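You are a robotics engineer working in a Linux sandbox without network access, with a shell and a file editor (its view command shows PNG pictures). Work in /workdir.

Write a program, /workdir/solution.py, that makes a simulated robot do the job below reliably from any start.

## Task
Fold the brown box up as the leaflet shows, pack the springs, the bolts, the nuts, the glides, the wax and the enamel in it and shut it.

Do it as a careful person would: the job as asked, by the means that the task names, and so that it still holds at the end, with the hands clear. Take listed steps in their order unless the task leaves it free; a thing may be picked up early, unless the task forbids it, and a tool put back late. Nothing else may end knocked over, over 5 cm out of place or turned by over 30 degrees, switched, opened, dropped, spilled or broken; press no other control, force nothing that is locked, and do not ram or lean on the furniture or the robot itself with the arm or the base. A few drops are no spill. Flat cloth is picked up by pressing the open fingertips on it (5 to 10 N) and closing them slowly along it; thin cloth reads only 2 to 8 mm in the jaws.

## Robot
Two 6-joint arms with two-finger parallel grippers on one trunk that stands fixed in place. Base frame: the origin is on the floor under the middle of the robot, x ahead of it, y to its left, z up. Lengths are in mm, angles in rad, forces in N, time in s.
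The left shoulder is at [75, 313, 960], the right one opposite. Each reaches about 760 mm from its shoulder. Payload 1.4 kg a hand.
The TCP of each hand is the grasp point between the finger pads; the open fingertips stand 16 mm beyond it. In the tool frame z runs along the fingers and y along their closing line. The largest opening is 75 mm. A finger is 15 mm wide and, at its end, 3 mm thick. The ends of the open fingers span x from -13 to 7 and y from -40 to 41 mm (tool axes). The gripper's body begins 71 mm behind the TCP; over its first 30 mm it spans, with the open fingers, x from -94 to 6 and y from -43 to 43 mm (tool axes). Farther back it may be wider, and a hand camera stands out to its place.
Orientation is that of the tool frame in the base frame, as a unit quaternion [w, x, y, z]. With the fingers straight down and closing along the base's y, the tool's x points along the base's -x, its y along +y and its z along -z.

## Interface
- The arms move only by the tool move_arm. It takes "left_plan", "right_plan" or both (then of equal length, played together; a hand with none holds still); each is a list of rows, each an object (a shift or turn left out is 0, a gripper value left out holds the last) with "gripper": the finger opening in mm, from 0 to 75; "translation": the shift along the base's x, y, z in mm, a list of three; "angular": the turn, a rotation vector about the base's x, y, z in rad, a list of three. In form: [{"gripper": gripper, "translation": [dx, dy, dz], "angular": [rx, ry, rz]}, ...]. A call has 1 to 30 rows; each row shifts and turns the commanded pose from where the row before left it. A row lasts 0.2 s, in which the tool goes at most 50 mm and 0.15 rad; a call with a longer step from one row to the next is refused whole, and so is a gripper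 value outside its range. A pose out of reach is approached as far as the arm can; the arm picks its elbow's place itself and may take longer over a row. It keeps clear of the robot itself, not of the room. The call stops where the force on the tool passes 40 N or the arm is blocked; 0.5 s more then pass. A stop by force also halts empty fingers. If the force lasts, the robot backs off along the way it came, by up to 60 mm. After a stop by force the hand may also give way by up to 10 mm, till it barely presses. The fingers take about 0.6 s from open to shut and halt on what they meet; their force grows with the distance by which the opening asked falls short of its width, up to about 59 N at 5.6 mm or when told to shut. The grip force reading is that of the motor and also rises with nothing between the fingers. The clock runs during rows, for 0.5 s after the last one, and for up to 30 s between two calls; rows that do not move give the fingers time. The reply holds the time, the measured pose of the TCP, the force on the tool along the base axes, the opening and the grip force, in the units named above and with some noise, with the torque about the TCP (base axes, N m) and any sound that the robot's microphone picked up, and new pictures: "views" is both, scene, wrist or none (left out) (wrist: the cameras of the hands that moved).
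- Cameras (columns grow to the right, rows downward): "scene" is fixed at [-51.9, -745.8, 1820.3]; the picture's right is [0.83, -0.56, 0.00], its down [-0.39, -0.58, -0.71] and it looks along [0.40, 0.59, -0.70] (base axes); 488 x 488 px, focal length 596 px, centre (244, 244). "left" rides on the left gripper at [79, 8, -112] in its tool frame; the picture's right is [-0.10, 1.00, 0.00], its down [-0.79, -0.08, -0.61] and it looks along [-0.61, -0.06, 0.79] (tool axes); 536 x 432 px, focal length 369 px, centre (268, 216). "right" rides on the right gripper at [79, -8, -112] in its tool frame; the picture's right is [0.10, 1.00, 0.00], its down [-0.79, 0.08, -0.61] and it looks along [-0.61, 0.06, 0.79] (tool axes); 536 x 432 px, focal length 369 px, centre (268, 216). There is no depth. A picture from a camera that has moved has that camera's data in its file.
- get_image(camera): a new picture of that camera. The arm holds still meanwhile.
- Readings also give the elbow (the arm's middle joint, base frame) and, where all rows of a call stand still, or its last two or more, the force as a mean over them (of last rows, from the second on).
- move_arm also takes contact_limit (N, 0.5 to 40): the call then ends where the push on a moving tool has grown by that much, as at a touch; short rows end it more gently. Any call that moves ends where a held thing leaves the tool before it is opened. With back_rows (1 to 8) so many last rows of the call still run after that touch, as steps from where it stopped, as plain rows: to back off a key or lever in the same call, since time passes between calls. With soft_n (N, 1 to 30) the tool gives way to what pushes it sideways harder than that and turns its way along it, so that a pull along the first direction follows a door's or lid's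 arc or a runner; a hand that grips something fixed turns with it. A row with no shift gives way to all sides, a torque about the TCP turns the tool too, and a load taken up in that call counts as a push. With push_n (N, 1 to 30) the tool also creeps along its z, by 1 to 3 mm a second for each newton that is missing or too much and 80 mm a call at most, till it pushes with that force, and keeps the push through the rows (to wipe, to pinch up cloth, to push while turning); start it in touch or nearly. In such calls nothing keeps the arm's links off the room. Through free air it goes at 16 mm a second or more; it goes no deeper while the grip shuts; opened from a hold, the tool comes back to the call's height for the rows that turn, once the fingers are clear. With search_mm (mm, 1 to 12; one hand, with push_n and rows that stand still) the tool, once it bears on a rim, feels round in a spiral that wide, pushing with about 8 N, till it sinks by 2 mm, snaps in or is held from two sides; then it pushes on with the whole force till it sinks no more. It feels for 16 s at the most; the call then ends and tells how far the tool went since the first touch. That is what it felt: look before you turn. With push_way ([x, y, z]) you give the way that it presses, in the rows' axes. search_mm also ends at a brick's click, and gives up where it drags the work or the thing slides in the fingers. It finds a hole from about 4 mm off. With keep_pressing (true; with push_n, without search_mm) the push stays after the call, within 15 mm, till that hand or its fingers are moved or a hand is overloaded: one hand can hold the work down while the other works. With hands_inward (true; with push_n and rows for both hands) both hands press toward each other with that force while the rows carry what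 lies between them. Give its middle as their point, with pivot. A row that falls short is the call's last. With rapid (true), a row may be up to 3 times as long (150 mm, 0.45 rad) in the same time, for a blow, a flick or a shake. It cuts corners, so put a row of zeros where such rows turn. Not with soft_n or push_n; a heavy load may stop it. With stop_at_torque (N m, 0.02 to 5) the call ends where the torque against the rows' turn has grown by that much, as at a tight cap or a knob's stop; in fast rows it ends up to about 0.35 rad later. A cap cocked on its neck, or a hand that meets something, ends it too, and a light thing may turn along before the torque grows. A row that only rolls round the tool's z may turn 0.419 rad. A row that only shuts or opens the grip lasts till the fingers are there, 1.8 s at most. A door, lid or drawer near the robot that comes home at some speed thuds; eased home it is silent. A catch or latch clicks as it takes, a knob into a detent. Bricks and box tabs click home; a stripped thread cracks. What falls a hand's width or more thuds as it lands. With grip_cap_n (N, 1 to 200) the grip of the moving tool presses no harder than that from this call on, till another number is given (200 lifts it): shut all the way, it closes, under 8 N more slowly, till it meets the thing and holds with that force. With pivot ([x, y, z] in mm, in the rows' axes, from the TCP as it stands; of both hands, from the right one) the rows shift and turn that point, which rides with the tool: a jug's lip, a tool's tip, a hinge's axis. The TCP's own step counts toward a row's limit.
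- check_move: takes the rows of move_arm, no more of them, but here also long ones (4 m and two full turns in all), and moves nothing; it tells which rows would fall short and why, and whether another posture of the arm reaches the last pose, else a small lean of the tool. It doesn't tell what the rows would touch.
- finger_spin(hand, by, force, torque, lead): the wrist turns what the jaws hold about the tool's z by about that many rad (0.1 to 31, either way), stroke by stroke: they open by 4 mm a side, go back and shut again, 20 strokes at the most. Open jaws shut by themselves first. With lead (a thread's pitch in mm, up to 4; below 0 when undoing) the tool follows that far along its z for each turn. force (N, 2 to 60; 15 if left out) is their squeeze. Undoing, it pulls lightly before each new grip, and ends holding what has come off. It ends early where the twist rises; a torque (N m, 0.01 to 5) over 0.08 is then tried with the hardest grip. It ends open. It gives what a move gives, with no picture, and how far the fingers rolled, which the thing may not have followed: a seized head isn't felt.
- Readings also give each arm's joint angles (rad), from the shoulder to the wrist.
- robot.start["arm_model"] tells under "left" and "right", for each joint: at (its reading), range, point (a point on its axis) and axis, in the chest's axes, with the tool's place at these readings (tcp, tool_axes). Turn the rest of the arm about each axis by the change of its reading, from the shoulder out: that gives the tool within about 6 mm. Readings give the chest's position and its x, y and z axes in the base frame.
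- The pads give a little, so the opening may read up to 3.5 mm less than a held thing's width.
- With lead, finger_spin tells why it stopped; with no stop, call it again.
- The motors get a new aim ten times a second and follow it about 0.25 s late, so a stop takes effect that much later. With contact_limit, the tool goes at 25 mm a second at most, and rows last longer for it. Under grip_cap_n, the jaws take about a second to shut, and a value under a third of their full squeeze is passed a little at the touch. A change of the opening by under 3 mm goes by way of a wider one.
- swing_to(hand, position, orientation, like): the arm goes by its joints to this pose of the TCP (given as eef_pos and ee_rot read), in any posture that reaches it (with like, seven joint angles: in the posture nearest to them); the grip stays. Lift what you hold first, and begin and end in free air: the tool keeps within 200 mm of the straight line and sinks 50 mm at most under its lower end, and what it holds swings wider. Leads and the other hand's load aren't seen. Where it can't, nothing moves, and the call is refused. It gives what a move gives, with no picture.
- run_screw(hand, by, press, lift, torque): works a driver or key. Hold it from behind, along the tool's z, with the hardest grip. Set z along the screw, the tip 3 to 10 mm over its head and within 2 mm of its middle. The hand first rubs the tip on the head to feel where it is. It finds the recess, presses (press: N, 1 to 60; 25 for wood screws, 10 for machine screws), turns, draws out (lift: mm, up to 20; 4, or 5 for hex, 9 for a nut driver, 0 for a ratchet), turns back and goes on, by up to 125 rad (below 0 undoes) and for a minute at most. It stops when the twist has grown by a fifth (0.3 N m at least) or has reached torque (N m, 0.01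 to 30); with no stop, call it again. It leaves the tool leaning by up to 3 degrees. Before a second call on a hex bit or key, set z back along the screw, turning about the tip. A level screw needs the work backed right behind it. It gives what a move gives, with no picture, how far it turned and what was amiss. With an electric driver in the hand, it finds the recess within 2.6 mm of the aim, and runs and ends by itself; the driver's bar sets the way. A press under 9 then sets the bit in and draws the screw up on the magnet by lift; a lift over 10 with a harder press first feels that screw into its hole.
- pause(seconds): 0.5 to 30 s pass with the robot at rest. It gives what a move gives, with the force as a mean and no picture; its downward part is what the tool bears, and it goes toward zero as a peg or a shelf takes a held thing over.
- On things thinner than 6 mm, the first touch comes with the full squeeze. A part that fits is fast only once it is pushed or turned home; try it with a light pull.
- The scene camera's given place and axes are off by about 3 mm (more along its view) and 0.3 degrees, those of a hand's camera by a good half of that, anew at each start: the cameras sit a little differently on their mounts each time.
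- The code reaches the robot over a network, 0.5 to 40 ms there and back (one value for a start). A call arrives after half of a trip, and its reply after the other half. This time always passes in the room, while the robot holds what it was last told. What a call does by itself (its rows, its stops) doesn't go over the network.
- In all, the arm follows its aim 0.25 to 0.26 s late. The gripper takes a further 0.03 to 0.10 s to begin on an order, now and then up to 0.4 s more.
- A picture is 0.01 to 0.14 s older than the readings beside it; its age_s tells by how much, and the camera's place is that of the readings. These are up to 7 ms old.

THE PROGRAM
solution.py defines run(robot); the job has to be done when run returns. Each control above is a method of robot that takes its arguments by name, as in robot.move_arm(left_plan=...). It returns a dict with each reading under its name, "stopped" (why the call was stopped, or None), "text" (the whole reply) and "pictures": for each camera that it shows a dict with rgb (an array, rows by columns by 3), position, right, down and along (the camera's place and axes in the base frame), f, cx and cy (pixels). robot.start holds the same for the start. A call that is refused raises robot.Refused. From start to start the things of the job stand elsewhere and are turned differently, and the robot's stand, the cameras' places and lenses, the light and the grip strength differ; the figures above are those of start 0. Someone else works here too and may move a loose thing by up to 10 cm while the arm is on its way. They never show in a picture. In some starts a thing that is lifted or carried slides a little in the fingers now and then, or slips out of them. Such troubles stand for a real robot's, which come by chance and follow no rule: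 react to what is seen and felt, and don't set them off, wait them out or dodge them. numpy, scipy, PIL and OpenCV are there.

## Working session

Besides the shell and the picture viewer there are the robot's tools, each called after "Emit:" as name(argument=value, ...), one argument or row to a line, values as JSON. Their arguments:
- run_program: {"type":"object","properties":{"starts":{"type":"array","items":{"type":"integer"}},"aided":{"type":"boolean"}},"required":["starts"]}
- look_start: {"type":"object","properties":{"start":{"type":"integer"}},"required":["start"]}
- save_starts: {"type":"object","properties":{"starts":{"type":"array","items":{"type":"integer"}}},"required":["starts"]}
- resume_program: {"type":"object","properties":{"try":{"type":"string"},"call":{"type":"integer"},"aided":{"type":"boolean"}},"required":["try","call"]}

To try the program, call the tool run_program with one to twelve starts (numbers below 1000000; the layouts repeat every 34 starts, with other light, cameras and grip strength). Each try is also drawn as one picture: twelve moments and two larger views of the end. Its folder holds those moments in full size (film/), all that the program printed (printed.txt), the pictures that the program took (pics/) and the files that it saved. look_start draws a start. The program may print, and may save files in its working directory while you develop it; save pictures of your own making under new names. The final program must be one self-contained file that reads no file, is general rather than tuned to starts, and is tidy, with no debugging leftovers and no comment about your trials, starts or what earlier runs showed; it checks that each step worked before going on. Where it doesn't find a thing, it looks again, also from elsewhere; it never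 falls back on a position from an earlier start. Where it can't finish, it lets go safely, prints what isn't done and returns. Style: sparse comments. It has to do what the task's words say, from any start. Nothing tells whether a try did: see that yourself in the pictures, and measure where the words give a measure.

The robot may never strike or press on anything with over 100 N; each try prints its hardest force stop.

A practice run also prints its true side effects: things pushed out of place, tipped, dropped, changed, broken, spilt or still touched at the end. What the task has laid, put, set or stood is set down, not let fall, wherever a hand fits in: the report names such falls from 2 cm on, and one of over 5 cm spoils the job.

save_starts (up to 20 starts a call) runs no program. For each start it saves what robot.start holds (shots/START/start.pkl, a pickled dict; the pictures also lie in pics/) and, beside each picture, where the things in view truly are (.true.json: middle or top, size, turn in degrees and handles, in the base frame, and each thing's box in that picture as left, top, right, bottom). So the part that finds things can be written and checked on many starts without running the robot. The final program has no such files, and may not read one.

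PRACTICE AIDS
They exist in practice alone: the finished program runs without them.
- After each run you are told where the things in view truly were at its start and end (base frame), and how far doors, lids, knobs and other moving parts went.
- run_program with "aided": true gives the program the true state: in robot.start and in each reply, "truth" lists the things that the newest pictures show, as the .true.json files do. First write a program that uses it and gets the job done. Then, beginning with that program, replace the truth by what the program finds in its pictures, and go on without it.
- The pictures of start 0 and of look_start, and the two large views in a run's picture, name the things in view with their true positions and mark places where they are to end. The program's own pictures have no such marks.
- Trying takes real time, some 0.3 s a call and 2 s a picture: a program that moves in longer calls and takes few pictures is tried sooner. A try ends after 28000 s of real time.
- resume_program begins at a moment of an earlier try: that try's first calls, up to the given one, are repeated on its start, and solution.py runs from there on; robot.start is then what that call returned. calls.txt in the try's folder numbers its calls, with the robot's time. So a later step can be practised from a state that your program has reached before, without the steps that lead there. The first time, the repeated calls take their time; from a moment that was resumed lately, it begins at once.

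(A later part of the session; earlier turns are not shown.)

```bash
cd /workdir/dev; cat kin.py rig3.py box.py
```

```text
import numpy as np
import cv2
from scipy.spatial.distance import cdist
from scipy.spatial.transform import Rotation as Rot

DOWN = np.diag([-1.0, 1.0, -1.0])
LIMITS = np.array([[-2.58, 3.02], [-1.535, 2.059], [0.035, 3.054], [-1.535, 1.535], [0.035, 3.106], [-2.059, 2.059]])
UPPER, FORE, FORE_BEND, WRIST = 264.0, 252.3, 0.2403, 74.0
TCP_OFF = np.array([44.0, 0.0, 166.4])
SIGN = {'left': 1.0, 'right': -1.0}


def vec(*a):
    return np.array(a, float)


def turn(v):
    return cv2.Rodrigues(np.asarray(v, float))[0]


def log(R):
    return Rot.from_matrix(R).as_rotvec()


def rx(a): return turn([a, 0, 0])
def ry(a): return turn([0, a, 0])
def rz(a): return turn([0, 0, a])


def quat(q):
    return Rot.from_quat([q[1], q[2], q[3], q[0]]).as_matrix()


def chain(side, q):
    """Joint points, joint axes, TCP and tool axes for six joint angles."""
    s = SIGN[side]
    A = rz(-s * q[0])
    up, out, n = A[:, 2], A[:, 0], A[:, 1]
    p1 = vec(60, 300 * s, 960)
    p2 = p1 + 20 * out
    p3 = p2 + UPPER * (np.sin(q[1]) * out + np.cos(q[1]) * up)
    a = q[1] + q[2] - FORE_BEND
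    p4 = p3 + FORE * (np.sin(a) * out + np.cos(a) * up)
    B = A @ ry(q[1] + q[2] + q[3])
    p5 = p4 + WRIST * B[:, 2]
    C = B @ rx(-s * (q[4] - np.pi / 2))
    R = C @ rz(-s * q[5])
    axes = np.array([-s * up, n, n, n, -s * B[:, 0], -s * C[:, 2]])
    return np.array([p1, p2, p3, p4, p5, p5]), axes, p5 + R @ TCP_OFF, R


def fk(side, q):
    return chain(side, q)[2:]


def ik(side, p, R):
    """Joint angles for a tool pose and the margin (rad) to the nearest limit; below 0 it is out of reach."""
    s = SIGN[side]
    w = p - R @ TCP_OFF - vec(60, 300 * s, 960)
    az = np.arctan2(w[1], w[0])
    A = rz(az)
    z = A.T @ R[:, 2]
    pitch = np.arctan2(z[0], z[2]) % (2 * np.pi)
    yaw = -np.arcsin(np.clip(z[1], -1, 1))
    M = (A @ ry(pitch) @ rx(yaw)).T @ R
    r = np.hypot(w[0], w[1]) - 20 - WRIST * np.sin(pitch)
    h = w[2] - WRIST * np.cos(pitch)
    d = np.hypot(r, h)
    bend = np.arccos(np.clip((d * d - UPPER ** 2 - FORE ** 2) / (2 * UPPER * FORE), -1, 1))
    q2 = np.arctan2(r, h) - np.arctan2(FORE * np.sin(bend), UPPER + FORE * np.cos(bend))
    q3 = bend + FORE_BEND
    q = vec(-s * az, q2, q3, pitch - q2 - q3, np.pi / 2 - s * yaw, -s * np.arctan2(M[1, 0], M[0, 0]))
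    margin = min((q - LIMITS[:, 0]).min(), (LIMITS[:, 1] - q).min(), (UPPER + FORE - 6 - d) / 150)
    return q, margin


FLEX = vec(0, 0.03, 0.11, 0.33, 0.53, 0)
PLAY = vec(0, 0.11, 0.15, 0.14, 0.12, 0)
MASSES = vec(1.2, 1.0, 0.45, 0.4, 0.7) * 9.81e-3
STIFF = vec(200, 330, 300, 12, 12, 9)
STICK = np.radians([.13, .25, .2, .5, .42, .55])
TIP = vec(0, 0, 16)
UP = vec(0, 0, 1)
OTHER = {'left': 'right', 'right': 'left'}


class Trouble(Exception):
    pass


def true_pose(side, q, x, load=0):
    """Where the tool truly is, given joint readings, the arm's calibration x and outside torques."""
    pts, axes, p, R = chain(side, q)
    cs = np.array([(pts[1] + pts[2]) / 2, (pts[2] + pts[3]) / 2, (pts[3] + pts[4]) / 2, pts[4] + R[:, 2] * 20, pts[4] + R @ vec(5, 0, 70)])
    t = np.zeros(6)
    for j in range(1, 6):
        d = MASSES[j - 1:] @ (cs[j - 1:] - pts[j])
        t[j] = d[0] * axes[j][1] - d[1] * axes[j][0]
    t = t - load
    p, R = fk(side, q + np.radians(x[:6] + FLEX * t + PLAY * np.tanh(t / .05)))
    B = turn(np.radians(x[9:12]))
    o = vec(60, 300 * SIGN[side], 920)
    return B @ (p - o) + o + x[6:9], B @ R


def unit(v):
    return np.asarray(v, float) / np.linalg.norm(v)


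def aim(z, x):
    z = unit(z)
    x = unit(vec(*x) - z * (z @ x))
    return np.array([x, np.cross(z, x), z]).T


def swivel(axis, deg):
    return turn(np.asarray(axis) * np.radians(deg))


def level(deg):
    return vec(np.cos(np.radians(deg)), np.sin(np.radians(deg)), 0)


class Way:
    """A hand's goal: the tool point `at` lies at p, with axes R, and pushes with `force`."""

    def __init__(self, p, R, grip=None, force=(0, 0, 0), at=TIP):
        self.p, self.R, self.grip, self.force, self.at = vec(*p), R, grip, vec(*force), vec(*at)

    def but(self, **kw):
        return Way(**{**self.__dict__, **kw})

    def by(self, d):
        return self.but(p=self.p + d)

    def slack(self):
        return self.but(force=(0, 0, 0))

    def tcp(self):
        return self.p - self.R @ self.at


class Rig:
    """Both arms, moved in a working frame with origin o and axes F."""

    def __init__(self, robot):
        self.robot = robot
        self.last = robot.start
        self.cal = {s: np.zeros(18) for s in SIGN}
        self.o, self.F = vec(0, 0, 0), np.eye(3)
        self.cmd = {s: self.read(s) for s in SIGN}
        self.aim = {s: self.q(s) for s in SIGN}
        self.drag = {s: np.zeros(6) for s in SIGN}
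        self.goal = {}
        self.lost = set()

    def read(self, s):
        return vec(*self.last[s + '_eef_pos']), quat(self.last[s + '_ee_rot'])

    def q(self, s):
        return np.delete(self.last[s + '_joint angles'], 2)

    def strain(self, s):
        return STIFF * (ik(s, *self.cmd[s])[0] - ik(s, *self.read(s))[0] - self.drag[s])

    def here(self, s, at=TIP, loaded=False):
        q = self.q(s)
        p, R = true_pose(s, q, self.cal[s], self.strain(s) if loaded else 0)
        p = p + self.read(s)[0] - fk(s, q)[0]
        return Way(self.F.T @ (p + R @ at - self.o), self.F.T @ R, at=at)

    def push(self, s, at=TIP):
        """The force that the tool exerts, from how far the joints trail their aims."""
        pts, axes, p, R = chain(s, self.q(s))
        doubt = STIFF * np.maximum(STICK, .004)
        J = np.cross(axes, p + R @ at - pts) / 1000
        return self.F.T @ np.linalg.lstsq(J / doubt[:, None], self.strain(s) / doubt, rcond=None)[0]

    def joints(self, s, w, rounds=3):
        """Joint readings at which the hand is truly at w, the torques for its push, and the margin of reach."""
        R = self.F @ w.R
        p = self.F @ w.tcp() + self.o
        pr, Rr = p, R
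        for _ in range(rounds):
            q = ik(s, pr, Rr)[0]
            pts, axes, p0, R0 = chain(s, q)
            tau = (np.cross(p0 + R0 @ w.at - pts, self.F @ w.force) * axes).sum(1) / 1000
            pt, Rt = true_pose(s, q, self.cal[s], tau)
            pr, Rr = p - (pt - p0), R0 @ Rt.T @ R
        q, m = ik(s, pr, Rr)
        return q, tau, m

    def command(self, s, w):
        q, tau, m = self.joints(s, w)
        if m < 0:
            print('  REACH', s, w.p, np.degrees(q), round(m, 2))
        if w is not self.goal.get(s):
            self.drag[s] = np.clip(self.drag[s] + 4 * (q - self.aim[s]), -STICK, STICK)
        self.aim[s], self.goal[s] = q, w
        return fk(s, q + tau / STIFF + self.drag[s])

    def guard(self, stations):
        """Refuses a move on which the arms would come too near each other."""
        now = {s: self.q(s) for s in SIGN}
        least = min(10, ball_gap(*[arm_balls(s, now[s]) for s in SIGN]) - 3)
        for station in stations:
            then = {**now, **{s: self.joints(s, w, 1)[0] for s, w in station.items()}}
            for k in (.33, .67, 1):
                if ball_gap(*[arm_balls(s, now[s] + k * (then[s] - now[s])) for s in SIGN]) < least:
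                    raise Trouble('the arms would meet')
            now = then

    def go(self, goals, step=35, rot=.12, rest=0, views='none', **kw):
        """Moves the hands through their lists of ways; False if the move ended early."""
        goals = {s: g if isinstance(g, list) else [g] for s, g in goals.items()}
        plans = {s: [] for s in goals}
        count = max(len(g) for g in goals.values())
        self.guard([{s: g[min(k, len(g) - 1)] for s, g in goals.items()} for k in range(count)])
        for k in range(count):
            legs = {}
            for s, g in goals.items():
                w = g[min(k, len(g) - 1)]
                p, R = self.command(s, w)
                legs[s] = p - self.cmd[s][0], log(R @ self.cmd[s][1].T), w.grip
                self.cmd[s] = p, R
            n = int(max(1, *[np.ceil(max(np.linalg.norm(d) / step, np.linalg.norm(a) / rot)) for d, a, _ in legs.values()]))
            for s, (d, a, grip) in legs.items():
                row = {'translation': (d / n).tolist(), 'angular': (a / n).tolist()}
                plans[s] += [row if grip is None else {**row, 'gripper': float(grip)}] * n
        n = len(plans[s]) + rest
        for i in range(0, n, 30):
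            rows = {s + '_plan': (p + [{}] * rest)[i:i + 30] for s, p in plans.items()}
            self.last = self.robot.move_arm(**rows, views=views if i + 30 >= n else 'none', **kw)
            short = [k for k in self.last if 'out of reach' in k]
            if self.last['stopped'] or short:
                print('  STOP', self.last['stopped'], [(k, self.last[k]) for k in short])
                for s in plans:
                    self.cmd[s] = self.read(s)
                    self.lost.add(s)
                return False
        return True

    def regain(self, s):
        """After a stop the commanded pose is unsure; in free air a swing to a given pose pins it down again."""
        if s in self.lost:
            p, R = self.read(s)
            p = p + 8 * UP
            self.last = self.robot.swing_to(hand=s, position=p.tolist(), orientation=np.roll(Rot.from_matrix(R).as_quat(), 1).tolist(), like=self.last[s + '_joint angles'])
            self.cmd[s], self.aim[s], self.drag[s] = (p, R), ik(s, p, R)[0], np.zeros(6)
            self.lost.remove(s)

    def reach(self, s, ways, tol=1., **kw):
        """Goes to a pose in free air and works off what joint friction leaves."""
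        ok = self.go({s: ways}, rest=3, **kw)
        w = self.goal[s]
        for _ in range(3):
            if not ok or abs(w.p - self.here(s, w.at).p).max() < tol:
                break
            e = self.aim[s] - ik(s, *self.read(s))[0]
            fresh = np.where(e * self.drag[s] > 0, self.drag[s] + e, np.sign(e) * STICK * .8)
            self.drag[s] = np.where(abs(e) > vec(1, 1, 1.5, 2.5, 2.5, 5) * 1e-3, fresh, self.drag[s])
            ok = self.go({s: w}, rest=2)
        return ok

    def wait(self, seconds):
        self.last = self.robot.pause(seconds=seconds)

    def show(self, label, s):
        g = self.goal[s]
        h = self.here(s, g.at, True)
        print(f'{self.robot.n} {label} {s[0]} at', h.p, 'err', h.p - g.p, np.degrees(log(h.R @ g.R.T)), 'push', self.push(s, g.at))


def both_halves(half):
    return half + [(-x, y) for x, y in half[::-1]]


def blank():
    """name: parent, hinge point, outward direction and outline, as the blank lies flat."""
    parts = {'base': (None, (0, 0), (0, 1), both_halves([(101.6, -96.6), (101.6, 96.3)])),
             'front': ('base', (0, 96.3), (0, 1), both_halves([(101, 96.3), (101, 149.5)])),
             'top': ('front', (0, 149.5), (0, 1), both_halves([(98.5, 149.5), (98, 156.3)])),
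             'inner': ('top', (0, 156.3), (0, 1), both_halves([(97.8, 156.3), (96.8, 206.3)])),
             'back': ('base', (0, -96.6), (0, -1), both_halves([(101, -149.7), (101, -96.6)])),
             'lid': ('back', (0, -149.7), (0, -1), both_halves([(97, -332.5), (97, -149.7)])),
             'flap': ('lid', (0, -332.5), (0, -1), both_halves([(81, -378), (92, -332.5)]))}
    for side, m in (('near', -1), ('far', 1)):
        def mirrored(points, n=1):
            return [(m * x, n * y) for x, y in points][::m * n]
        parts[side] = ('base', (m * 101.6, 0), (m, 0), mirrored([(101.6, -93.3), (154.7, -93.3), (154.7, 93.3), (101.6, 93.3)]))
        for end, n in (('front', 1), ('back', -1)):
            parts[f'{side} {end} ear'] = (side, (m * 128, n * 93.3), (0, n), mirrored([(104, 93.3), (152.8, 93.3), (152.8, 132), (142.3, 153.1), (104, 153.1)], n))
        parts[side + ' wing'] = ('lid', (m * 97, -255), (m, 0), mirrored([(97, -325.8), (142.3, -310), (142.4, -204), (122.8, -176.5), (108, -163), (97, -156)]))
    return {k: (p, vec(*h, 1.5), vec(*u, 0), np.array(o, float)) for k, (p, h, u, o) in parts.items()}


PARTS = blank()


def frames(angles):
    """Each panel's rotation and shift from the flat blank, for crease angles in degrees."""
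    out = {}
    for name, (parent, hinge, u, _) in PARTS.items():
        if parent is None:
            out[name] = np.eye(3), np.zeros(3)
        else:
            R, t = out[parent]
            Q = swivel(np.cross(u, UP), angles[name])
            out[name] = R @ Q, R @ (hinge - Q @ hinge) + t
    return out


def crease(angles, name):
    """A crease's middle, its flap's direction when unfolded, and the direction that the flap first moves in."""
    parent, hinge, u, _ = PARTS[name]
    R, t = frames(angles)[parent]
    return R @ hinge + t, R @ u, R @ UP


def span(name):
    _, hinge, u, outline = PARTS[name]
    return ((outline - hinge[:2]) @ u[:2]).max()


def grid(xs, ys, zs):
    return np.stack(np.meshgrid(xs, ys, zs), -1).reshape(-1, 3)


FINGER_RIBS = ((16, -6, 3), (6, -16, 5), (-6, -28, 7.5), (-18, -40, 10), (-30, -52, 14), (-45, -82, 20), (-60, -92, 25))
FINGER = np.array([(x, y, z) for z, back, thick in FINGER_RIBS for x in np.linspace(back, 6, 2 + int(-back / 22)) for y in (0, thick)])
PALM = np.r_[grid(np.linspace(-94, 6, 6), np.linspace(-45, 45, 5), (-71, -101)),
             [(-44 + 36 * np.cos(a), 36 * np.sin(a), z) for a in np.arange(8) * np.pi / 4 for z in (-122, -144)],
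             grid((25, 48), (0,), (-110,)), grid((67, 99), (-22, 0, 22), (-102, -134))]
HAND_BALLS = np.array([(-6, 0, 0, 18), (-22, 0, -38, 30), (-62, 0, -55, 32), (-44, 0, -125, 42), (35, 0, -110, 14), (60, 0, -114, 14), (83, 0, -118, 24)]
                      + [(x, y, -85, 33) for x in (-20, -68) for y in (-20, 20)])


def hand_cloud(grip):
    f = FINGER + (0, (grip or 0) / 2, 0)
    f[:, 1] = np.minimum(f[:, 1], 52)
    return np.r_[f, f * (1, -1, 1), PALM]


def arm_balls(side, q, grip=0):
    """Balls (x, y, z, radius) that cover an arm."""
    (_, shoulder, elbow, wrist, roll, _), axes, p, R = chain(side, q)
    across, motor = axes[1], axes[4] * SIGN[side]
    along = turn(across * FORE_BEND) @ unit(wrist - elbow)
    balls = [(*shoulder + (elbow - shoulder) * k, 34) for k in (.4, .55, .7, .85)]
    balls += [(*p + across * k, 36) for p in (elbow, (elbow + wrist - along * 170) / 2, wrist - along * 170) for k in (-20, 20)]
    balls += [(*wrist - along * k, 34) for k in (35, 70, 105, 140)]
    balls += [(*wrist, 42), (*(wrist + roll) / 2 + motor * 30, 40)] + [(*roll + motor * k, 37) for k in (0, 35, 70)]
    hand = HAND_BALLS + (0, 0, 0, (grip or 0) / 3) * (HAND_BALLS[:, 2:3] > -60)
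    return np.r_[balls, np.c_[hand[:, :3] @ R.T + p, hand[:, 3]]]


def ball_gap(a, b):
    return (cdist(a[:, :3], b[:, :3]) - a[:, 3:] - b[:, 3]).min()


def panel_gap(points, placed, skip=()):
    gap = 1e3
    for name, (R, t) in placed.items():
        if name not in skip:
            outline = PARTS[name][3]
            P = (points - t) @ R
            d = np.maximum(np.maximum((*outline.min(0), 0) - P, P - (*outline.max(0), 3)), 0)
            gap = min(gap, np.sqrt((d * d).sum(1).min()))
    return gap
```

```bash
cd /workdir/dev; cat plan.py steps.py aided.py main.py harness.py b.sh state.py
```

```text
class Planner:
    """Rates hand poses by the room (mm) that they leave to joint limits, the robot's stand, the leaflet and the box."""

    def __init__(self, rig, board):
        self.rig, self.board = rig, board

    def room(self, s, w, placed, skip=(), clear_of_tip=34):
        rig = self.rig
        q, tau, margin = rig.joints(s, w, 1)
        if margin < 0:
            return margin * 100 - 20, None
        aimed = q + tau / STIFF
        cloud = arm_balls(s, q, w.grip)
        if w.force.any():
            cloud = np.r_[cloud, arm_balls(s, aimed, w.grip)]
            margin = min(margin, ik(s, *fk(s, aimed))[1])
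        stand = (np.hypot(np.maximum(cloud[:, 0] - 162, 0), np.maximum(cloud[:, 2] - 893, 0)) - cloud[:, 3]).min()
        hand = hand_cloud(w.grip)
        hand = hand[hand[:, 2] < 16 - clear_of_tip] @ w.R.T + w.tcp()
        world = hand @ rig.F.T + rig.o - self.board
        leaflet = (200 + .3 * world[:, 2] - world[:, 0])[abs(world[:, 1]) < 260].min(initial=99)
        room = min(margin * 100, stand - 6, leaflet - 5, hand[:, 2].min() - 3, panel_gap(hand, placed, skip) - 2)
        return room, cloud

    def rate(self, s, path, **kw):
        """Least room along a list of (way, panel frames), and the points that the arm sweeps."""
        least, clouds = 15, []
        for w, placed in path:
            room, cloud = self.room(s, w, placed, **kw)
            least = min(least, room)
            if cloud is None or least < -5:
                return min(least, -6), None
            clouds.append(cloud)
        return least, np.concatenate(clouds)

    def best(self, options, **kw):
        """options: (cost, side, path, payload); gives the workable ones, best first, with room and swept points."""
        rated = []
        for cost, s, path, payload in sorted(options, key=lambda o: o[0]):
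            if len(rated) >= 24 and 15 - cost < sorted(r[0] for r in rated)[-24]:
                break
            room, cloud = self.rate(s, path, **kw)
            if cloud is not None:
                rated.append((room - cost, room, cost, s, cloud, payload))
        return sorted(rated, key=lambda r: -r[0])

    def holds(self, s, spots, shapes, force):
        """Ways of pressing a closed hand on one of the spots, clear of the box in all its shapes."""
        out = []
        for spot in spots:
            away = self.rig.F.T @ (self.rig.F @ spot + self.rig.o - (60, 300 * SIGN[s], 0))
            bearing = np.degrees(np.arctan2(away[1], away[0]))
            for tilt, off in [(0, 0)] + [(t, o) for t in (15, 28, 38, 47) for o in (-70, -35, 0, 35, 70)]:
                for roll in (-90, -45, 0, 45, 90):
                    R = swivel(np.cross(level(bearing + off), UP), tilt) @ aim(-UP, level(bearing + 180 + roll))
                    if R[2, 0] > .3:
                        continue
                    w = Way(spot, R, 0, (0, 0, -force), (-6 * np.clip(R[2, 0] * 8, -1, 1), 0, 16))
                    room, cloud = self.room(s, w, shapes[0], clear_of_tip=20)
                    if room > 0:
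                        hand = hand_cloud(0)
                        hand = hand[hand[:, 2] < -4] @ R.T + w.tcp()
                        room = min(room, 15, *[panel_gap(hand, placed) - 2 for placed in shapes])
                        out.append((room, tilt / 15, w, cloud))
        return out

    def pair(self, options, spots, shapes, force, **kw):
        """The best worker out of the options, with a way for the other hand to hold the blank meanwhile.

        spots(payload) lists (cost, place) for the holding hand."""
        best, known = (-1e9,), {}
        for score, room, cost, s, cloud, payload in self.best(options, **kw)[:24]:
            if score < best[0]:
                break
            for price, spot in spots(payload):
                key = (s, *spot)
                if score - price < best[0]:
                    continue
                if key not in known:
                    known[key] = self.holds(OTHER[s], [vec(*spot)], shapes, force)
                for space, lean, w, points in known[key]:
                    if min(room, space) - cost - price - lean > best[0]:
                        apart = (ball_gap(cloud, points) - 12) / 1.5
                        least = min(room, space, apart)
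                        best = max(best, (least - cost - price - lean - 20 * (least < 0), least, s, payload, w), key=lambda b: b[0])
        if len(best) == 1 or best[1] < -3:
            raise Trouble('no room for the hands')
        return best[1:]


def lowest_corner(R):
    return -6 * np.clip(R[2, 0] * 8, -1, 1)


class Job:
    def __init__(self, robot):
        self.robot = robot
        self.rig = Rig(robot)
        self.angle = {name: 0. for name in PARTS}
        self.board = vec(0, 0, 0)

    @property
    def planner(self):
        return Planner(self.rig, self.board)

    def shape(self, **changes):
        return frames({**self.angle, **changes})

    def rest_way(self, s):
        p = self.rig.F.T @ (vec(340, 370 if s == 'left' else -270, 930) - self.rig.o)
        return Way(p, self.rig.F.T @ DOWN)

    def aside(self, s, w):
        """The same pose, moved toward the arm's own side of the table."""
        rig = self.rig
        p = rig.F @ w.p + rig.o - (60, 300 * SIGN[s], 0)
        shift = SIGN[s] * np.clip(-SIGN[s] * p[1] - 40, 0, 150)
        yaw = np.arctan2(p[1] + shift, p[0]) - np.arctan2(p[1], p[0])
        return w.but(p=w.p + rig.F[1] * shift, R=rz(yaw) @ w.R)

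    def travel(self, s, w, height=100, **kw):
        """Up, out to the arm's own side, across, and in again to a pose above w."""
        rig = self.rig
        now = rig.here(s)
        start = now.by(UP * max(0, height - now.p[2]))
        if s in rig.lost:
            rig.go({s: start})
            rig.regain(s)
        end = w.slack().but(p=w.tcp() + w.R @ TIP, at=TIP)
        end = end.by(UP * max(0, height - end.p[2]))
        ways = [start]
        for _ in range(2):
            a, b = (self.aside(s, start), self.aside(s, end)) if _ else (start, end)
            q0, q1 = rig.joints(s, a)[0], rig.joints(s, b)[0]
            n = int(abs(q1 - q0).max() / .25) + 1
            ways = [start, a]
            for k in range(1, n):
                p, R = fk(s, q0 + (q1 - q0) * k / n)
                p = rig.F.T @ (p + R @ TIP - rig.o)
                ways.append(Way((*p[:2], a.p[2] + (b.p[2] - a.p[2]) * k / n), rig.F.T @ R, w.grip))
            ways += [b, end]
            other = arm_balls(OTHER[s], rig.q(OTHER[s]))
            gaps = [ball_gap(arm_balls(s, rig.joints(s, v, 1)[0]), other) for v in ways]
            if min(gaps) > min(gaps[0], gaps[-1], 60) - 2:
                break
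        return rig.go({s: [v for v, u in zip(ways, ways[1:] + [None]) if v is not u]}, **kw)

    def park(self, s):
        if np.linalg.norm(self.rig.here(s).p - self.rest_way(s).p) > 25:
            self.travel(s, self.rest_way(s))

    def hold(self, s, w):
        self.park(OTHER[s])
        self.travel(s, w, grip_cap_n=10)
        self.rig.reach(s, w.slack().by(UP * 8), tol=2, step=25)
        self.rig.go({s: [w.slack(), w]}, step=6, rot=.04, rest=2)

    def unhold(self, s, w):
        self.park(OTHER[s])
        self.rig.go({s: [w.slack(), w.slack().by(UP * 15)]}, step=8, rot=.05)

    def lean_on(self, s, ways, held, **kw):
        """Moves the working hand while the holding hand takes up half of its sideways push."""
        hands = {s: ways, OTHER[s]: [held.but(force=held.force - w.force * (.5, .5, 0)) for w in ways]}
        if not self.rig.go(hands, **{'step': 6, 'rot': .05, **kw}):
            raise Trouble('stopped')

    def flap_options(self, name, make, marks, shape_at, places, tilts):
        """Closed-finger poses along a flap's crease: make(place, R, tilt) gives the way for each fold angle."""
        u = crease(self.angle, name)[1]
        axis = np.cross(u, UP)
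        shapes = {deg: shape_at(deg) for deg in marks}
        for s in SIGN:
            for place in places:
                for facing in (1, -1):
                    for lean in (0, -12, 12, -24, 24):
                        for tilt in tilts:
                            way = make(place, swivel(u, lean) @ aim(-UP, axis * facing), tilt)
                            yield abs(lean) / 6 + abs(tilt - tilts[0]) / 3 + abs(place) / 40, s, [(way(deg), shapes[deg]) for deg in marks] + [(way(marks[0], 0).by(UP * 100), shapes[marks[0]])], (place, way)

    def hold_spots(self, name, depths):
        H, u, _ = crease(self.angle, name)
        axis = np.cross(u, UP)

        def spots(payload):
            for depth in depths:
                for across in (0, -30, 30, -60, 60):
                    if abs(across - payload[0]) <= 45:
                        yield abs(across - payload[0]) / 8, tuple(np.round(H - u * depth + axis * across + UP * 1.5, 1))
        return spots

    def raise_edge(self, name, depths, top=32, force=7):
        """Lifts a flat flap by its cut edge. The finger leans ahead of the card, or the edge would slip off its tip."""
        H, u, _ = crease(self.angle, name)
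        axis, L = np.cross(u, UP), span(name)

        def make(place, R0, tilt):
            at = (lowest_corner(R0), -np.sign(R0[:, 1] @ u) * 3, 13.5)

            def way(deg, f=force, down=0):
                edge = H + axis * place + swivel(axis, deg) @ (L * u + 1.5 * UP)
                return Way(edge, swivel(axis, max(tilt, deg - 5)) @ R0, 0, -u * f - UP * down, at)
            return way

        def shape_at(deg):
            return self.shape(**{name: deg})
        options = self.flap_options(name, make, (0, top), shape_at, (0, -30, 30, -60, 60), (6, 12, 18, 24))
        room, s, (place, way), held = self.planner.pair(options, self.hold_spots(name, depths), [shape_at(0)], 18, skip=[name])
        print('raise', name, s, f'room {room:.1f} place', place, 'z', way(0).R[:, 2] * 57, 'x', way(0).R[:, 0], 'hold', held.p, held.R[:, 2] * 57, held.R[:, 0])
        rig = self.rig
        self.hold(OTHER[s], held)
        self.travel(s, way(0).by(u * 7), grip_cap_n=10)
        self.look(s)
        rig.reach(s, way(0, 0).by(u * 7 + UP * 6), step=20); rig.show('pre', s)
        self.lean_on(s, [way(0, 0).by(u * 6), way(0, 0, 3).by(u * 6)], held, step=3, rest=2); rig.show('down', s)
        self.lean_on(s, [way(0, force + 1, 3)], held, rest=3); rig.show('push', s)
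        for deg in np.linspace(0, top, 4)[1:]:
            self.lean_on(s, [way(deg - top / 6), way(deg)], held, step=3, rot=.03, rest=2); rig.show(f'{deg:.0f}', s)
            if (rig.here(s, way(0).at, True).p - way(deg).p) @ u < -12:
                break
        else:
            rig.wait(8)
        self.lean_on(s, [way(deg, 0).by(u * 4), way(deg, 0).by(u * 14 + UP * 25)], held, step=10)
        self.look(s)
        self.unhold(OTHER[s], held)

    def fold_over(self, name, depths, final=148):
        """Pushes a raised flap up and over, far enough for it to spring back to upright."""
        H, u, _ = crease(self.angle, name)
        axis, L, start = np.cross(u, UP), span(name), self.angle[name]

        def make(place, R0, tilt):
            x, face = lowest_corner(R0), -np.sign(R0[:, 1] @ u)
            flat = 102 + tilt

            def way(deg, f=5):
                Q, R = swivel(axis, deg), swivel(axis, tilt) @ R0
                force = f * (Q @ UP if deg > 90 else -u)
                if deg > flat:
                    return Way(H + axis * place + Q @ ((L - 15) * u - 1.5 * UP), R, 0, force, (x, face * 2, 16))
                depth = min(15, L * np.sin(np.radians(start)) + max(0, deg - 50) / 4)
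                return Way(H + axis * place + Q @ (L * u - 1.5 * UP), R, 0, force, (x, face * (3 + .21 * depth), 16 - depth))
            return way

        def shape_at(deg):
            return self.shape(**{name: deg})
        options = self.flap_options(name, make, (start, 90, final), shape_at, (0, -30, 30, -60, 60), (0, 8, 16, 24))
        room, s, (place, way), held = self.planner.pair(options, self.hold_spots(name, depths), [shape_at(90), shape_at(final)], 18, skip=[name])
        print('over', name, s, f'room {room:.1f} place', place, 'z', way(0).R[:, 2] * 57, 'x', way(0).R[:, 0], 'hold', held.p, held.R[:, 2] * 57, held.R[:, 0])
        rig = self.rig
        self.hold(OTHER[s], held)
        self.travel(s, way(start).by(u * 9), grip_cap_n=10)
        self.look(s)
        rig.reach(s, way(start, 0).by(u * 9 + UP), step=20, tol=1.5); rig.show('pre', s)
        f = 6
        self.lean_on(s, [way(deg, f) for deg in np.linspace(start, max(start, 70), 6)], held, rest=1); rig.show('70', s)
        for deg in [d for d in (85, 100, 115, 128, 140) if start < d < final - 4] + [final, final]:
            self.lean_on(s, [way(deg, f)], held, step=4, rest=2)
            f = np.clip(rig.push(s, way(deg).at) @ swivel(axis, deg) @ UP, 2, 10); rig.show(f'{deg} f={f:.1f}', s)
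        rig.wait(15); rig.show('dwelt', s)
        self.look(s)
        self.lean_on(s, [way(deg, f * (deg - 90) / 90) for deg in np.linspace(final - 8, 90, 5)] + [way(90, 0).by(u * 14), way(90, 0).by(u * 14 + UP * 40)], held, step=10)
        self.look(s)
        self.unhold(OTHER[s], held)


NAMES = {'near': 'right side', 'far': 'left side', 'front': 'front wall', 'top': 'wall top', 'inner': 'inner wall', 'back': 'back wall', 'lid': 'lid', 'flap': 'lid flap',
         'near wing': 'right lid wing', 'far wing': 'left lid wing', **{f'{a} {e} ear': f'{b} {e} ear' for a, b in (('near', 'right'), ('far', 'left')) for e in ('front', 'back')}}


def look(self, s):
    rig = self.rig
    rig.last = self.robot.move_arm(**{s + '_plan': [{}]}, views='both')
    T = self.robot.truth
    was = dict(self.angle)
    for k, n in NAMES.items():
        if n in T: self.angle[k] = T[n]['now']
    b = T['brown box']
    print(self.robot.n, 'look', b['centre'], b['yaw'], b['tilt'], {k: v for k, v in self.angle.items() if abs(v - was[k]) > .6})
    rig.o, rig.F = vec(*b['centre'][:2], 751), rz(np.radians(b['yaw'] + 180))


Job.look = look


def dev_job(robot):
    job = Job(robot)
    if STATE:
        job.__dict__.update(STATE['job']); job.rig.__dict__.update(STATE['rig'])
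    else:
        b = robot.truth['brown box']
        job.board = job.rig.o = vec(*b['centre'][:2], 751)
        job.rig.F = rz(np.radians(b['yaw'] + 180))
        job.rig.cal = {s: vec(*CALS[{410: 1, 360: 11}[b['centre'][0]]][s]) for s in SIGN}
    return job


def play(job, steps):
    names = list(steps)
    for name in names[names.index(STATE['label']) + 1 if STATE else 0:]:
        steps[name]()
        job.robot.mark(name, state=dict(n=job.robot.n, truth=job.robot.truth, label=name, job={k: v for k, v in job.__dict__.items() if k not in ('robot', 'rig')},
                                        rig={k: v for k, v in job.rig.__dict__.items() if k not in ('robot', 'last', 'goal')}))
        print('== checkpoint', name, job.robot.n)


def run(robot):
    job = dev_job(robot)
    across = (150, 125, 100)
    play(job, dict(
        far_up=lambda: job.raise_edge('far', across),
        near_up=lambda: job.raise_edge('near', across),
        far_over=lambda: job.fold_over('far', across),
        near_over=lambda: job.fold_over('near', across),
    ))


import pickle as _pk


class _Logged:
    def __init__(self, robot):
        self._r = robot
        self.start = robot.start
        self.Refused = robot.Refused
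        self._f = open('log.pkl', 'wb')
        self.n = 0
        self.truth = {}
        if STATE: self.n, self.truth = STATE['n'], STATE['truth']
        self._note('start', {}, robot.start)

    def _note(self, name, kw, out):
        o = dict(out)
        o['pictures'] = {c: {**{k: v for k, v in p.items() if k != 'rgb'}, 'png': cv2.imencode('.png', p['rgb'])[1]}
                         for c, p in out.get('pictures', {}).items()}
        self.last_truth = out.get('truth', []) or []
        for t in self.last_truth:
            self.truth[t['name'].replace('brown box ', '')] = t
        _pk.dump((self.n, name, kw, o), self._f)
        self._f.flush()
        for k in out:
            if 'sound' in k or 'heard' in k: print('   HEARD', self.n, k, out[k])

    def mark(self, label, **data):
        _pk.dump((self.n, 'mark', dict(label=label, **data), {}), self._f)
        self._f.flush()

    def __getattr__(self, name):
        fn = getattr(self._r, name)

        def call(**kw):
            out = fn(**kw)
            self.n += 1
            self._note(name, kw, out)
            return out
        return call


def checkpoint(rig, label):
    rig.robot.mark(label, state=dict(n=rig.robot.n, truth=rig.robot.truth, label=label, rig={k: v for k, v in rig.__dict__.items() if k not in ('robot', 'last', 'goal')}))
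    print('== checkpoint', label, rig.robot.n)


def stages(rig, *steps):
    names = [f.__name__ for f in steps]
    if STATE: rig.__dict__.update(STATE['rig'])
    for f in steps[names.index(STATE['label']) + 1 if STATE else 0:]:
        f(rig)
        checkpoint(rig, f.__name__)


_run = run


def run(robot):
    np.set_printoptions(precision=1, suppress=True, linewidth=200)
    _run(_Logged(robot))
#!/bin/bash
cd /workdir/dev; python3 mkstate.py "$@"; ./build.sh kin.py cals.py state.py rig3.py box.py plan.py steps.py aided.py main.py harness.py

STATE = None
```

Emit:
run_program(
  starts=[1],
  aided=true,
)

```text
start 1: the program ran to its end; ended at 280 s after 81 calls; force stops 0; side effects: none; picture: runs/027_start1/film.png
truly, at the start (base frame, mm): brown box middle [410.0, 52.0, 752.0], turned -180.0 degrees; springs middle [481.0, 409.0, 758.0], turned 53.0 degrees; brown box inside top [410.0, 50.0, 754.0], turned -180.0 degrees; bolts middle [496.0, 303.0, 761.0], turned -168.0 degrees; nuts middle [306.0, 376.0, 760.0], turned -105.0 degrees; glides middle [439.0, -501.0, 750.0], turned 39.0 degrees; wax middle [327.0, -497.0, 749.0], turned 58.0 degrees; enamel middle [229.0, -350.0, 756.0], turned 42.0 degrees; brown box right side middle [282.0, 52.0, 752.0], turned to 0.0 degrees (shut 90.0, open 0.0); brown box right front ear middle [282.0, 174.0, 752.0], turned to -0.0 degrees (shut 90.0, open 0.0); brown box right back ear middle [282.0, -71.0, 752.0], turned to 0.0 degrees (shut 90.0, open 0.0); brown box front wall middle [410.0, 175.0, 752.0], turned to -0.0 degrees (shut 90.0, open 0.0); brown box lid flap middle [410.0, -303.0, 752.0], turned to 0.0 degrees (shut 90.0, open 0.0); brown box wall top middle [410.0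, 205.0, 752.0], turned to 0.0 degrees (shut 90.0, open 0.0); brown box inner wall middle [410.0, 234.0, 752.0], turned to 0.0 degrees (shut 90.0, open 0.0); packing board middle [410.0, -30.0, 745.0], turned -90.0 degrees
truly, at the end (base frame, mm): brown box middle [414.0, 52.0, 752.0], turned 180.0 degrees; springs middle [481.0, 409.0, 758.0], turned 53.0 degrees; brown box inside top [414.0, 51.0, 754.0], turned 180.0 degrees; bolts middle [496.0, 303.0, 761.0], turned -168.0 degrees; nuts middle [306.0, 376.0, 760.0], turned -105.0 degrees; glides middle [439.0, -501.0, 750.0], turned 39.0 degrees; wax middle [327.0, -497.0, 749.0], turned 58.0 degrees; packing board middle [410.0, -30.0, 745.0], turned -90.0 degrees; brown box left side middle [520.0, 52.0, 779.0], turned to 80.2 degrees (shut 90.0, open 0.0); brown box back wall middle [414.0, -71.0, 753.0], turned to 0.1 degrees (shut 90.0, open 0.0); brown box right side middle [310.0, 52.0, 779.0], turned to 85.4 degrees (shut 90.0, open 0.0); brown box right back ear middle [306.0, -70.0, 779.0], turned to -8.1 degrees (shut 90.0, open 0.0); brown box front wall middle [414.0, 176.0, 753.0], turned to 0.0 degrees (shut 90.0, open 0.0); brown box left front ear middle [521.0, 175.0, 779.0], turned to -1.2 degrees (shut 90.0, open 0.0); brown box wall top middle [414.0, 206.0, 753.0], turned to -0.0 degrees (shut 90.0, open 0.0); brown box right front ear middle [306.0, 175.0, 779.0], turned to -8.1 degrees (shut 90.0, open 0.0)
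truly, parts that move: brown box right side turns from 90 (shut) to 0 (open) degrees: 0 at the start, 0 to 143.3 on the way, 85.4 at the end; brown box right front ear turns from 90 (shut) to 0 (open) degrees: -0 at the start, -19.9 to -0 on the way, -8.1 at the end; brown box right back ear turns from 90 (shut) to 0 (open) degrees: 0 at the start, -19.9 to 0.1 on the way, -8.1 at the end; brown box front wall turns from 90 (shut) to 0 (open) degrees: -0 at the start, -0 to -0 on the way, 0 at the end; brown box lid flap turns from 90 (shut) to 0 (open) degrees: 0 at the start, 0 to 0 on the way, 0 at the end; brown box wall top turns from 90 (shut) to 0 (open) degrees: 0 at the start, 0 to 0 on the way, -0 at the end; brown box inner wall turns from 90 (shut) to 0 (open) degrees: 0 at the start, 0 to 0 on the way, -0 at the end; brown box left front ear turns from 90 (shut) to 0 (open) degrees: -0 at the start, -2.2 to -0 on the way, -1.2 at the end
t [159.7  59.5  10.5] err [-3.  -0.5 -2.5] [-0.4  0.3 -0. ] push [-0.5  0.9  1.7]
46 70 l at [125.3  55.2  52.1] err [ 4.2 -4.8  1.2] [-1.  -1.  -0.7] push [-6.7  1.4  0.8]
47 85 f=5.3 l at [105.   56.1  56.7] err [-2.7 -3.9  2.5] [-0.6  0.  -0.7] push [-5.4  0.4 -1.6]
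48 100 f=4.0 l at [86.1 57.  52.4] err [-7.7 -3.  -1.7] [-0.5  1.6 -0.7] push [-4.1  1.3  0.5]
49 115 f=2.8 l at [84.3 56.4 34.3] err [-2.5 -3.6 -2.3] [-0.7  0.4 -0.5] push [-3.9  1.7  1.7]
50 128 f=2.0 l at [80.4 56.8 31.6] err [ 1.1 -3.2 -0.8] [-0.5 -0.4 -0.1] push [-3.2  1.3  1.1]
51 140 f=2.8 l at [78.7 56.4 29.7] err [ 5.3 -3.6  2.6] [-0.5 -1.  -0.1] push [-1.6  0.3 -2.2]
52 148 f=3.1 l at [78.8 56.2 25.7] err [ 8.7 -3.8  2.7] [-0.7 -2.3  0.2] push [-3.2  0.8 -1.7]
53 148 f=3.7 l at [79.5 55.9 26.2] err [ 9.4 -4.1  3.3] [-0.7 -2.3  0.2] push [-3.2  0.6 -2.3]
54 dwelt l at [80.  55.8 26.5] err [ 9.9 -4.2  3.5] [-0.5 -2.3  0.2] push [-3.2  0.5 -2.3]
55 look [411.0, 52.0, 752.0] -180.0 0 {'far': 135.2, 'far front ear': -2.2}
57 look [411.0, 52.0, 752.0] -180.0 0 {'far': 80.3, 'far front ear': -1.3}
== checkpoint far_over 59
over near left room 10.0 place 0 z [  0.  -11.9 -55.8] x [ 0.   1.  -0.2] hold [ 23.4 -30.    3. ] [-14.7  39.  -38.9] [-0.2 -0.7 -0.7]
65 look [413.0, 52.0, 752.0] 180.0 0 {'far back ear': -1.2}
67 pre l at [-161.7   -0.8   13.5] err [ 0.6 -0.8 -1.2] [ 0.1 -0.2 -0.1] push [-0.6  0.3  3.2]
68 70 l at [-122.3   -1.7   51.9] err [-1.2 -1.7  1. ] [-0.2  1.1 -0. ] push [ 7.2  0.1 -1.6]
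69 85 f=4.3 l at [-96.5  -2.4  57.2] err [11.2 -2.4  3. ] [-0.2 -2.3 -0.5] push [ 4.4 -0.5 -1.7]
70 100 f=3.7 l at [-87.5  -3.1  55.3] err [ 6.3 -3.1  1.2] [-0.3 -1.1 -0.4] push [ 3.5 -0.2 -1.2]
71 115 f=3.6 l at [-83.5  -6.   37.2] err [ 3.4 -6.   0.5] [-1.1 -0.2 -0.1] push [ 3.4  0.7 -1.2]
72 128 f=2.3 l at [-76.6  -5.2  32. ] err [ 2.7 -5.2 -0.5] [-1.  -0.4 -0.3] push [ 2.5  0.8 -0.5]
73 140 f=2.5 l at [-75.8  -3.5  27. ] err [-2.4 -3.5 -0.2] [-1.   0.8  0.1] push [ 2.1  1.  -1.4]
74 148 f=6.3 l at [-74.1  -4.2  24.9] err [-4.  -4.2  2. ] [-1.   1.3 -0. ] push [ 3.   0.6 -5.6]
75 148 f=9.2 l at [-71.8  -5.   24.5] err [-1.7 -5.   1.6] [-0.9  1.3  0.1] push [ 4.8  0.5 -7.8]
76 dwelt l at [-71.   -4.7  24.1] err [-0.9 -4.7  1.1] [-0.9  1.2  0.1] push [ 4.6  0.6 -6.9]
77 look [414.0, 52.0, 752.0] 180.0 0 {'near': 143.3, 'near front ear': -19.9, 'near back ear': -19.9}
79 look [414.0, 52.0, 752.0] 180.0 0 {'near': 85.4, 'near front ear': -8.1, 'near back ear': -8.1}
== checkpoint near_over 81
```

View /workdir/runs/027_start1/film.png

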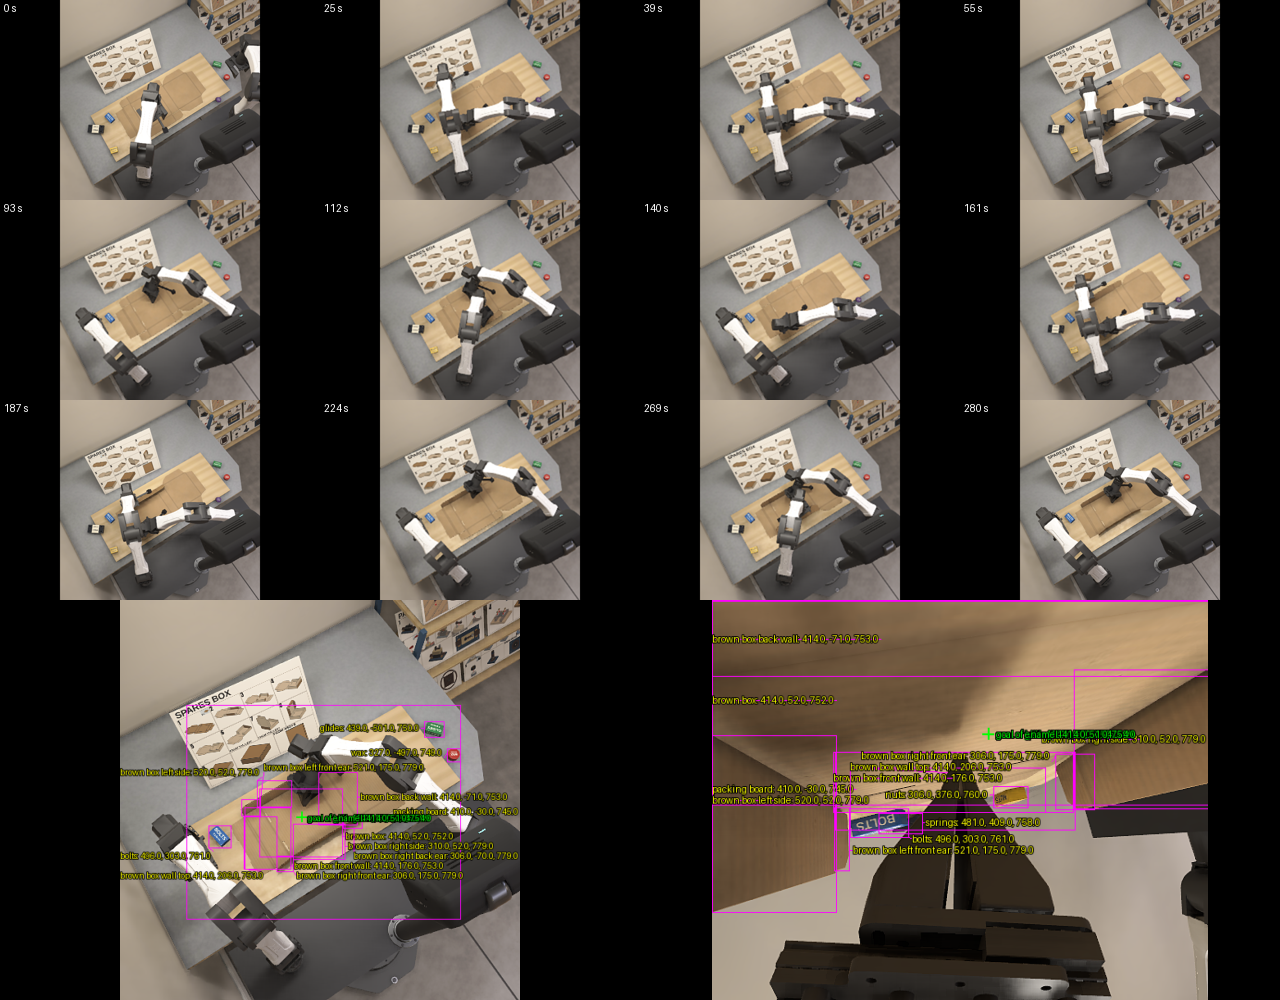

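```bash
cd /workdir; dev/p.sh 027 170; cat dev/tools.py dev/v.py dev/p.sh dev/mkstate.py
```

```text
raise far left room 14.1 place -30 z [ 11.9   0.  -55.8] x [ 0. -1.  0.] hold [-48.4  30.    3. ] [ 14.1   4.2 -55.1] [ 0.1 -1.  -0. ]
6 look [410.0, 52.0, 752.0] -180.0 0 {}
9 pre l at [161.8  30.5   8.4] err [ 0.1  0.5 -0.6] [0.1 0.  0.2] push [-0.2  0.1  0.5]
10 down l at [158.5  29.8   1. ] err [-2.2 -0.2 -2. ] [ 0.2  0.2 -0.1] push [-0.7  0.6 -1.2]
11 push l at [154.4  26.2   3.3] err [-0.3 -3.8  0.3] [-0.4 -0.3 -0.6] push [-8.7  1.1 -1.8]
12 11 l at [153.5  26.8   9.4] err [ 0.  -3.2 -3.4] [-0.5 -0.3 -0.3] push [-8.7  1.9  4.6]
13 21 l at [152.   26.7  19.8] err [ 1.5 -3.3 -2.4] [-0.5 -0.4 -0.1] push [-9.   1.9  4.4]
14 32 l at [145.2  27.4  29.2] err [-0.7 -2.6 -1.8] [-0.5 -0.6 -0.1] push [-10.    2.    3.7]
17 look [410.0, 52.0, 752.0] -180.0 0 {'far': 13.0}
== checkpoint far_up 19
raise near left room 11.0 place 0 z [ -5.8 -11.9 -55.4] x [-0.   1.  -0.2] hold [ 23.4 -30.    3. ] [-12.4  32.8 -44.9] [-0.8 -0.6 -0.2]
26 look [410.0, 52.0, 752.0] -180.0 0 {}
27 pre l at [-162.8    0.9    8. ] err [-1.1  0.9 -1. ] [ 0.2  0.1 -0.3] push [-0.   0.1  2.4]
28 down l at [-161.1    2.3    1.8] err [-0.4  2.3 -1.2] [0.2 0.2 0.1] push [-0.1  0.1 -0.5]
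29 push l at [-152.5    4.1    1.9] err [ 2.2  4.1 -1.1] [1.1 0.  0.2] push [ 7.8 -0.7 -1. ]
30 11 l at [-151.5    3.3   12.6] err [ 2.   3.3 -0.2] [ 0.7  0.1 -0. ] push [ 6.9 -0.8  0.3]
31 21 l at [-149.2    4.3   21.3] err [ 1.3  4.3 -0.9] [ 1.1 -0.1  0.2] push [ 6.8 -0.9  0.6]
32 32 l at [-142.9    3.1   31.4] err [2.9 3.1 0.5] [ 1.  -0.2 -0.4] push [ 6.1 -1.3 -2.1]
35 look [410.0, 52.0, 752.0] -180.0 0 {'near': 14.9}
== checkpoint near_up 37
over far left room 13.8 place -60 z [  7.9   0.  -56.4] x [ 0. -1.  0.] hold [-48.4  60.    3. ] [ 25.3   8.6 -50.3] [ 0.2 -1.  -0.1]
43 look [411.0, 52.0, 752.0] -180.0 0 {}
45 pre l at [159.7  59.5  10.5] err [-3.  -0.5 -2.5] [-0.4  0.3 -0. ] push [-0.5  0.9  1.7]
46 70 l at [125.3  55.2  52.1] err [ 4.2 -4.8  1.2] [-1.  -1.  -0.7] push [-6.7  1.4  0.8]
47 85 f=5.3 l at [105.   56.1  56.7] err [-2.7 -3.9  2.5] [-0.6  0.  -0.7] push [-5.4  0.4 -1.6]
48 100 f=4.0 l at [86.1 57.  52.4] err [-7.7 -3.  -1.7] [-0.5  1.6 -0.7] push [-4.1  1.3  0.5]
49 115 f=2.8 l at [84.3 56.4 34.3] err [-2.5 -3.6 -2.3] [-0.7  0.4 -0.5] push [-3.9  1.7  1.7]
50 128 f=2.0 l at [80.4 56.8 31.6] err [ 1.1 -3.2 -0.8] [-0.5 -0.4 -0.1] push [-3.2  1.3  1.1]
51 140 f=2.8 l at [78.7 56.4 29.7] err [ 5.3 -3.6  2.6] [-0.5 -1.  -0.1] push [-1.6  0.3 -2.2]
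52 148 f=3.1 l at [78.8 56.2 25.7] err [ 8.7 -3.8  2.7] [-0.7 -2.3  0.2] push [-3.2  0.8 -1.7]
53 148 f=3.7 l at [79.5 55.9 26.2] err [ 9.4 -4.1  3.3] [-0.7 -2.3  0.2] push [-3.2  0.6 -2.3]
54 dwelt l at [80.  55.8 26.5] err [ 9.9 -4.2  3.5] [-0.5 -2.3  0.2] push [-3.2  0.5 -2.3]
55 look [411.0, 52.0, 752.0] -180.0 0 {'far': 135.2, 'far front ear': -2.2}
57 look [411.0, 52.0, 752.0] -180.0 0 {'far': 80.3, 'far front ear': -1.3}
== checkpoint far_over 59
over near left room 10.0 place 0 z [  0.  -11.9 -55.8] x [ 0.   1.  -0.2] hold [ 23.4 -30.    3. ] [-14.7  39.  -38.9] [-0.2 -0.7 -0.7]
65 look [413.0, 52.0, 752.0] 180.0 0 {'far back ear': -1.2}
67 pre l at [-161.7   -0.8   13.5] err [ 0.6 -0.8 -1.2] [ 0.1 -0.2 -0.1] push [-0.6  0.3  3.2]
68 70 l at [-122.3   -1.7   51.9] err [-1.2 -1.7  1. ] [-0.2  1.1 -0. ] push [ 7.2  0.1 -1.6]
69 85 f=4.3 l at [-96.5  -2.4  57.2] err [11.2 -2.4  3. ] [-0.2 -2.3 -0.5] push [ 4.4 -0.5 -1.7]
70 100 f=3.7 l at [-87.5  -3.1  55.3] err [ 6.3 -3.1  1.2] [-0.3 -1.1 -0.4] push [ 3.5 -0.2 -1.2]
71 115 f=3.6 l at [-83.5  -6.   37.2] err [ 3.4 -6.   0.5] [-1.1 -0.2 -0.1] push [ 3.4  0.7 -1.2]
72 128 f=2.3 l at [-76.6  -5.2  32. ] err [ 2.7 -5.2 -0.5] [-1.  -0.4 -0.3] push [ 2.5  0.8 -0.5]
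73 140 f=2.5 l at [-75.8  -3.5  27. ] err [-2.4 -3.5 -0.2] [-1.   0.8  0.1] push [ 2.1  1.  -1.4]
74 148 f=6.3 l at [-74.1  -4.2  24.9] err [-4.  -4.2  2. ] [-1.   1.3 -0. ] push [ 3.   0.6 -5.6]
75 148 f=9.2 l at [-71.8  -5.   24.5] err [-1.7 -5.   1.6] [-0.9  1.3  0.1] push [ 4.8  0.5 -7.8]
76 dwelt l at [-71.   -4.7  24.1] err [-0.9 -4.7  1.1] [-0.9  1.2  0.1] push [ 4.6  0.6 -6.9]
77 look [414.0, 52.0, 752.0] 180.0 0 {'near': 143.3, 'near front ear': -19.9, 'near back ear': -19.9}
79 look [414.0, 52.0, 752.0] 180.0 0 {'near': 85.4, 'near front ear': -8.1, 'near back ear': -8.1}
== checkpoint near_over 81
import sys,pickle,glob,cv2,numpy as np
sys.path.insert(0,'/workdir/dev')
np.set_printoptions(precision=1,suppress=True,linewidth=200)
def rundir(r):
    r=str(r)
    return sorted(glob.glob(f'/workdir/runs/{r}*'))[-1] if not r.startswith('/') else r
def load(r):
    d=rundir(r) if not glob.glob(f'/workdir/runs/{r}') else f'/workdir/runs/{r}'
    f=open(d+'/log.pkl','rb');out=[]
    while True:
        try: n,name,kw,o=pickle.load(f)
        except EOFError: break
        for p in o.get('pictures',{}).values(): p['rgb']=cv2.imdecode(p.pop('png'),1)
        out.append((n,name,kw,o))
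    return out
def sheet(ims,cols=3,scale=1.,out='/workdir/pics/m.png',labels=None):
    ims=[cv2.resize(i,None,fx=scale,fy=scale,interpolation=cv2.INTER_AREA if scale<1 else cv2.INTER_CUBIC) for i in ims]
    h=max(i.shape[0] for i in ims);w=max(i.shape[1] for i in ims)
    W=np.zeros((h*((len(ims)+cols-1)//cols),w*cols,3),np.uint8)
    for k,i in enumerate(ims):
        if i.ndim==2: i=np.dstack([i]*3)
        i=np.ascontiguousarray(i)
        if labels: cv2.putText(i,str(labels[k]),(3,14),0,.5,(255,255,0),1,cv2.LINE_AA)
        W[(k//cols)*h:(k//cols)*h+i.shape[0],(k%cols)*w:(k%cols)*w+i.shape[1]]=i
    cv2.imwrite(out,W[...,::-1])
from tools import *
run,cam,cols,scale=sys.argv[1],sys.argv[2],int(sys.argv[3]),float(sys.argv[4])
L=load(run);want=[int(a) for a in sys.argv[5:]]
S=[(f'{n}{c[0]}',p['rgb']) for n,_,_,o in L[1:] for c,p in o.get('pictures',{}).items() if c[0] in cam and (not want or n in want)]
print([l for l,_ in S]);sheet([i for _,i in S],cols,scale,labels=[l for l,_ in S])
#!/bin/bash
cd /workdir/runs; d=$(ls -d ${1:-0}* | tail -1); cut -c1-${2:-170} $d/printed.txt
from tools import *
import base64
if len(sys.argv)<3: open('state.py','w').write('\nSTATE = None\n')
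else:
    st=[kw['state'] for n,name,kw,o in load(sys.argv[1]) if name=='mark' and kw['label']==sys.argv[2]][-1]
    open('state.py','w').write(f'\nimport pickle, base64\nSTATE = pickle.loads(base64.b64decode({base64.b64encode(pickle.dumps(st))!r}))\n');print('resume',rundir(sys.argv[1]),st['n'])
```

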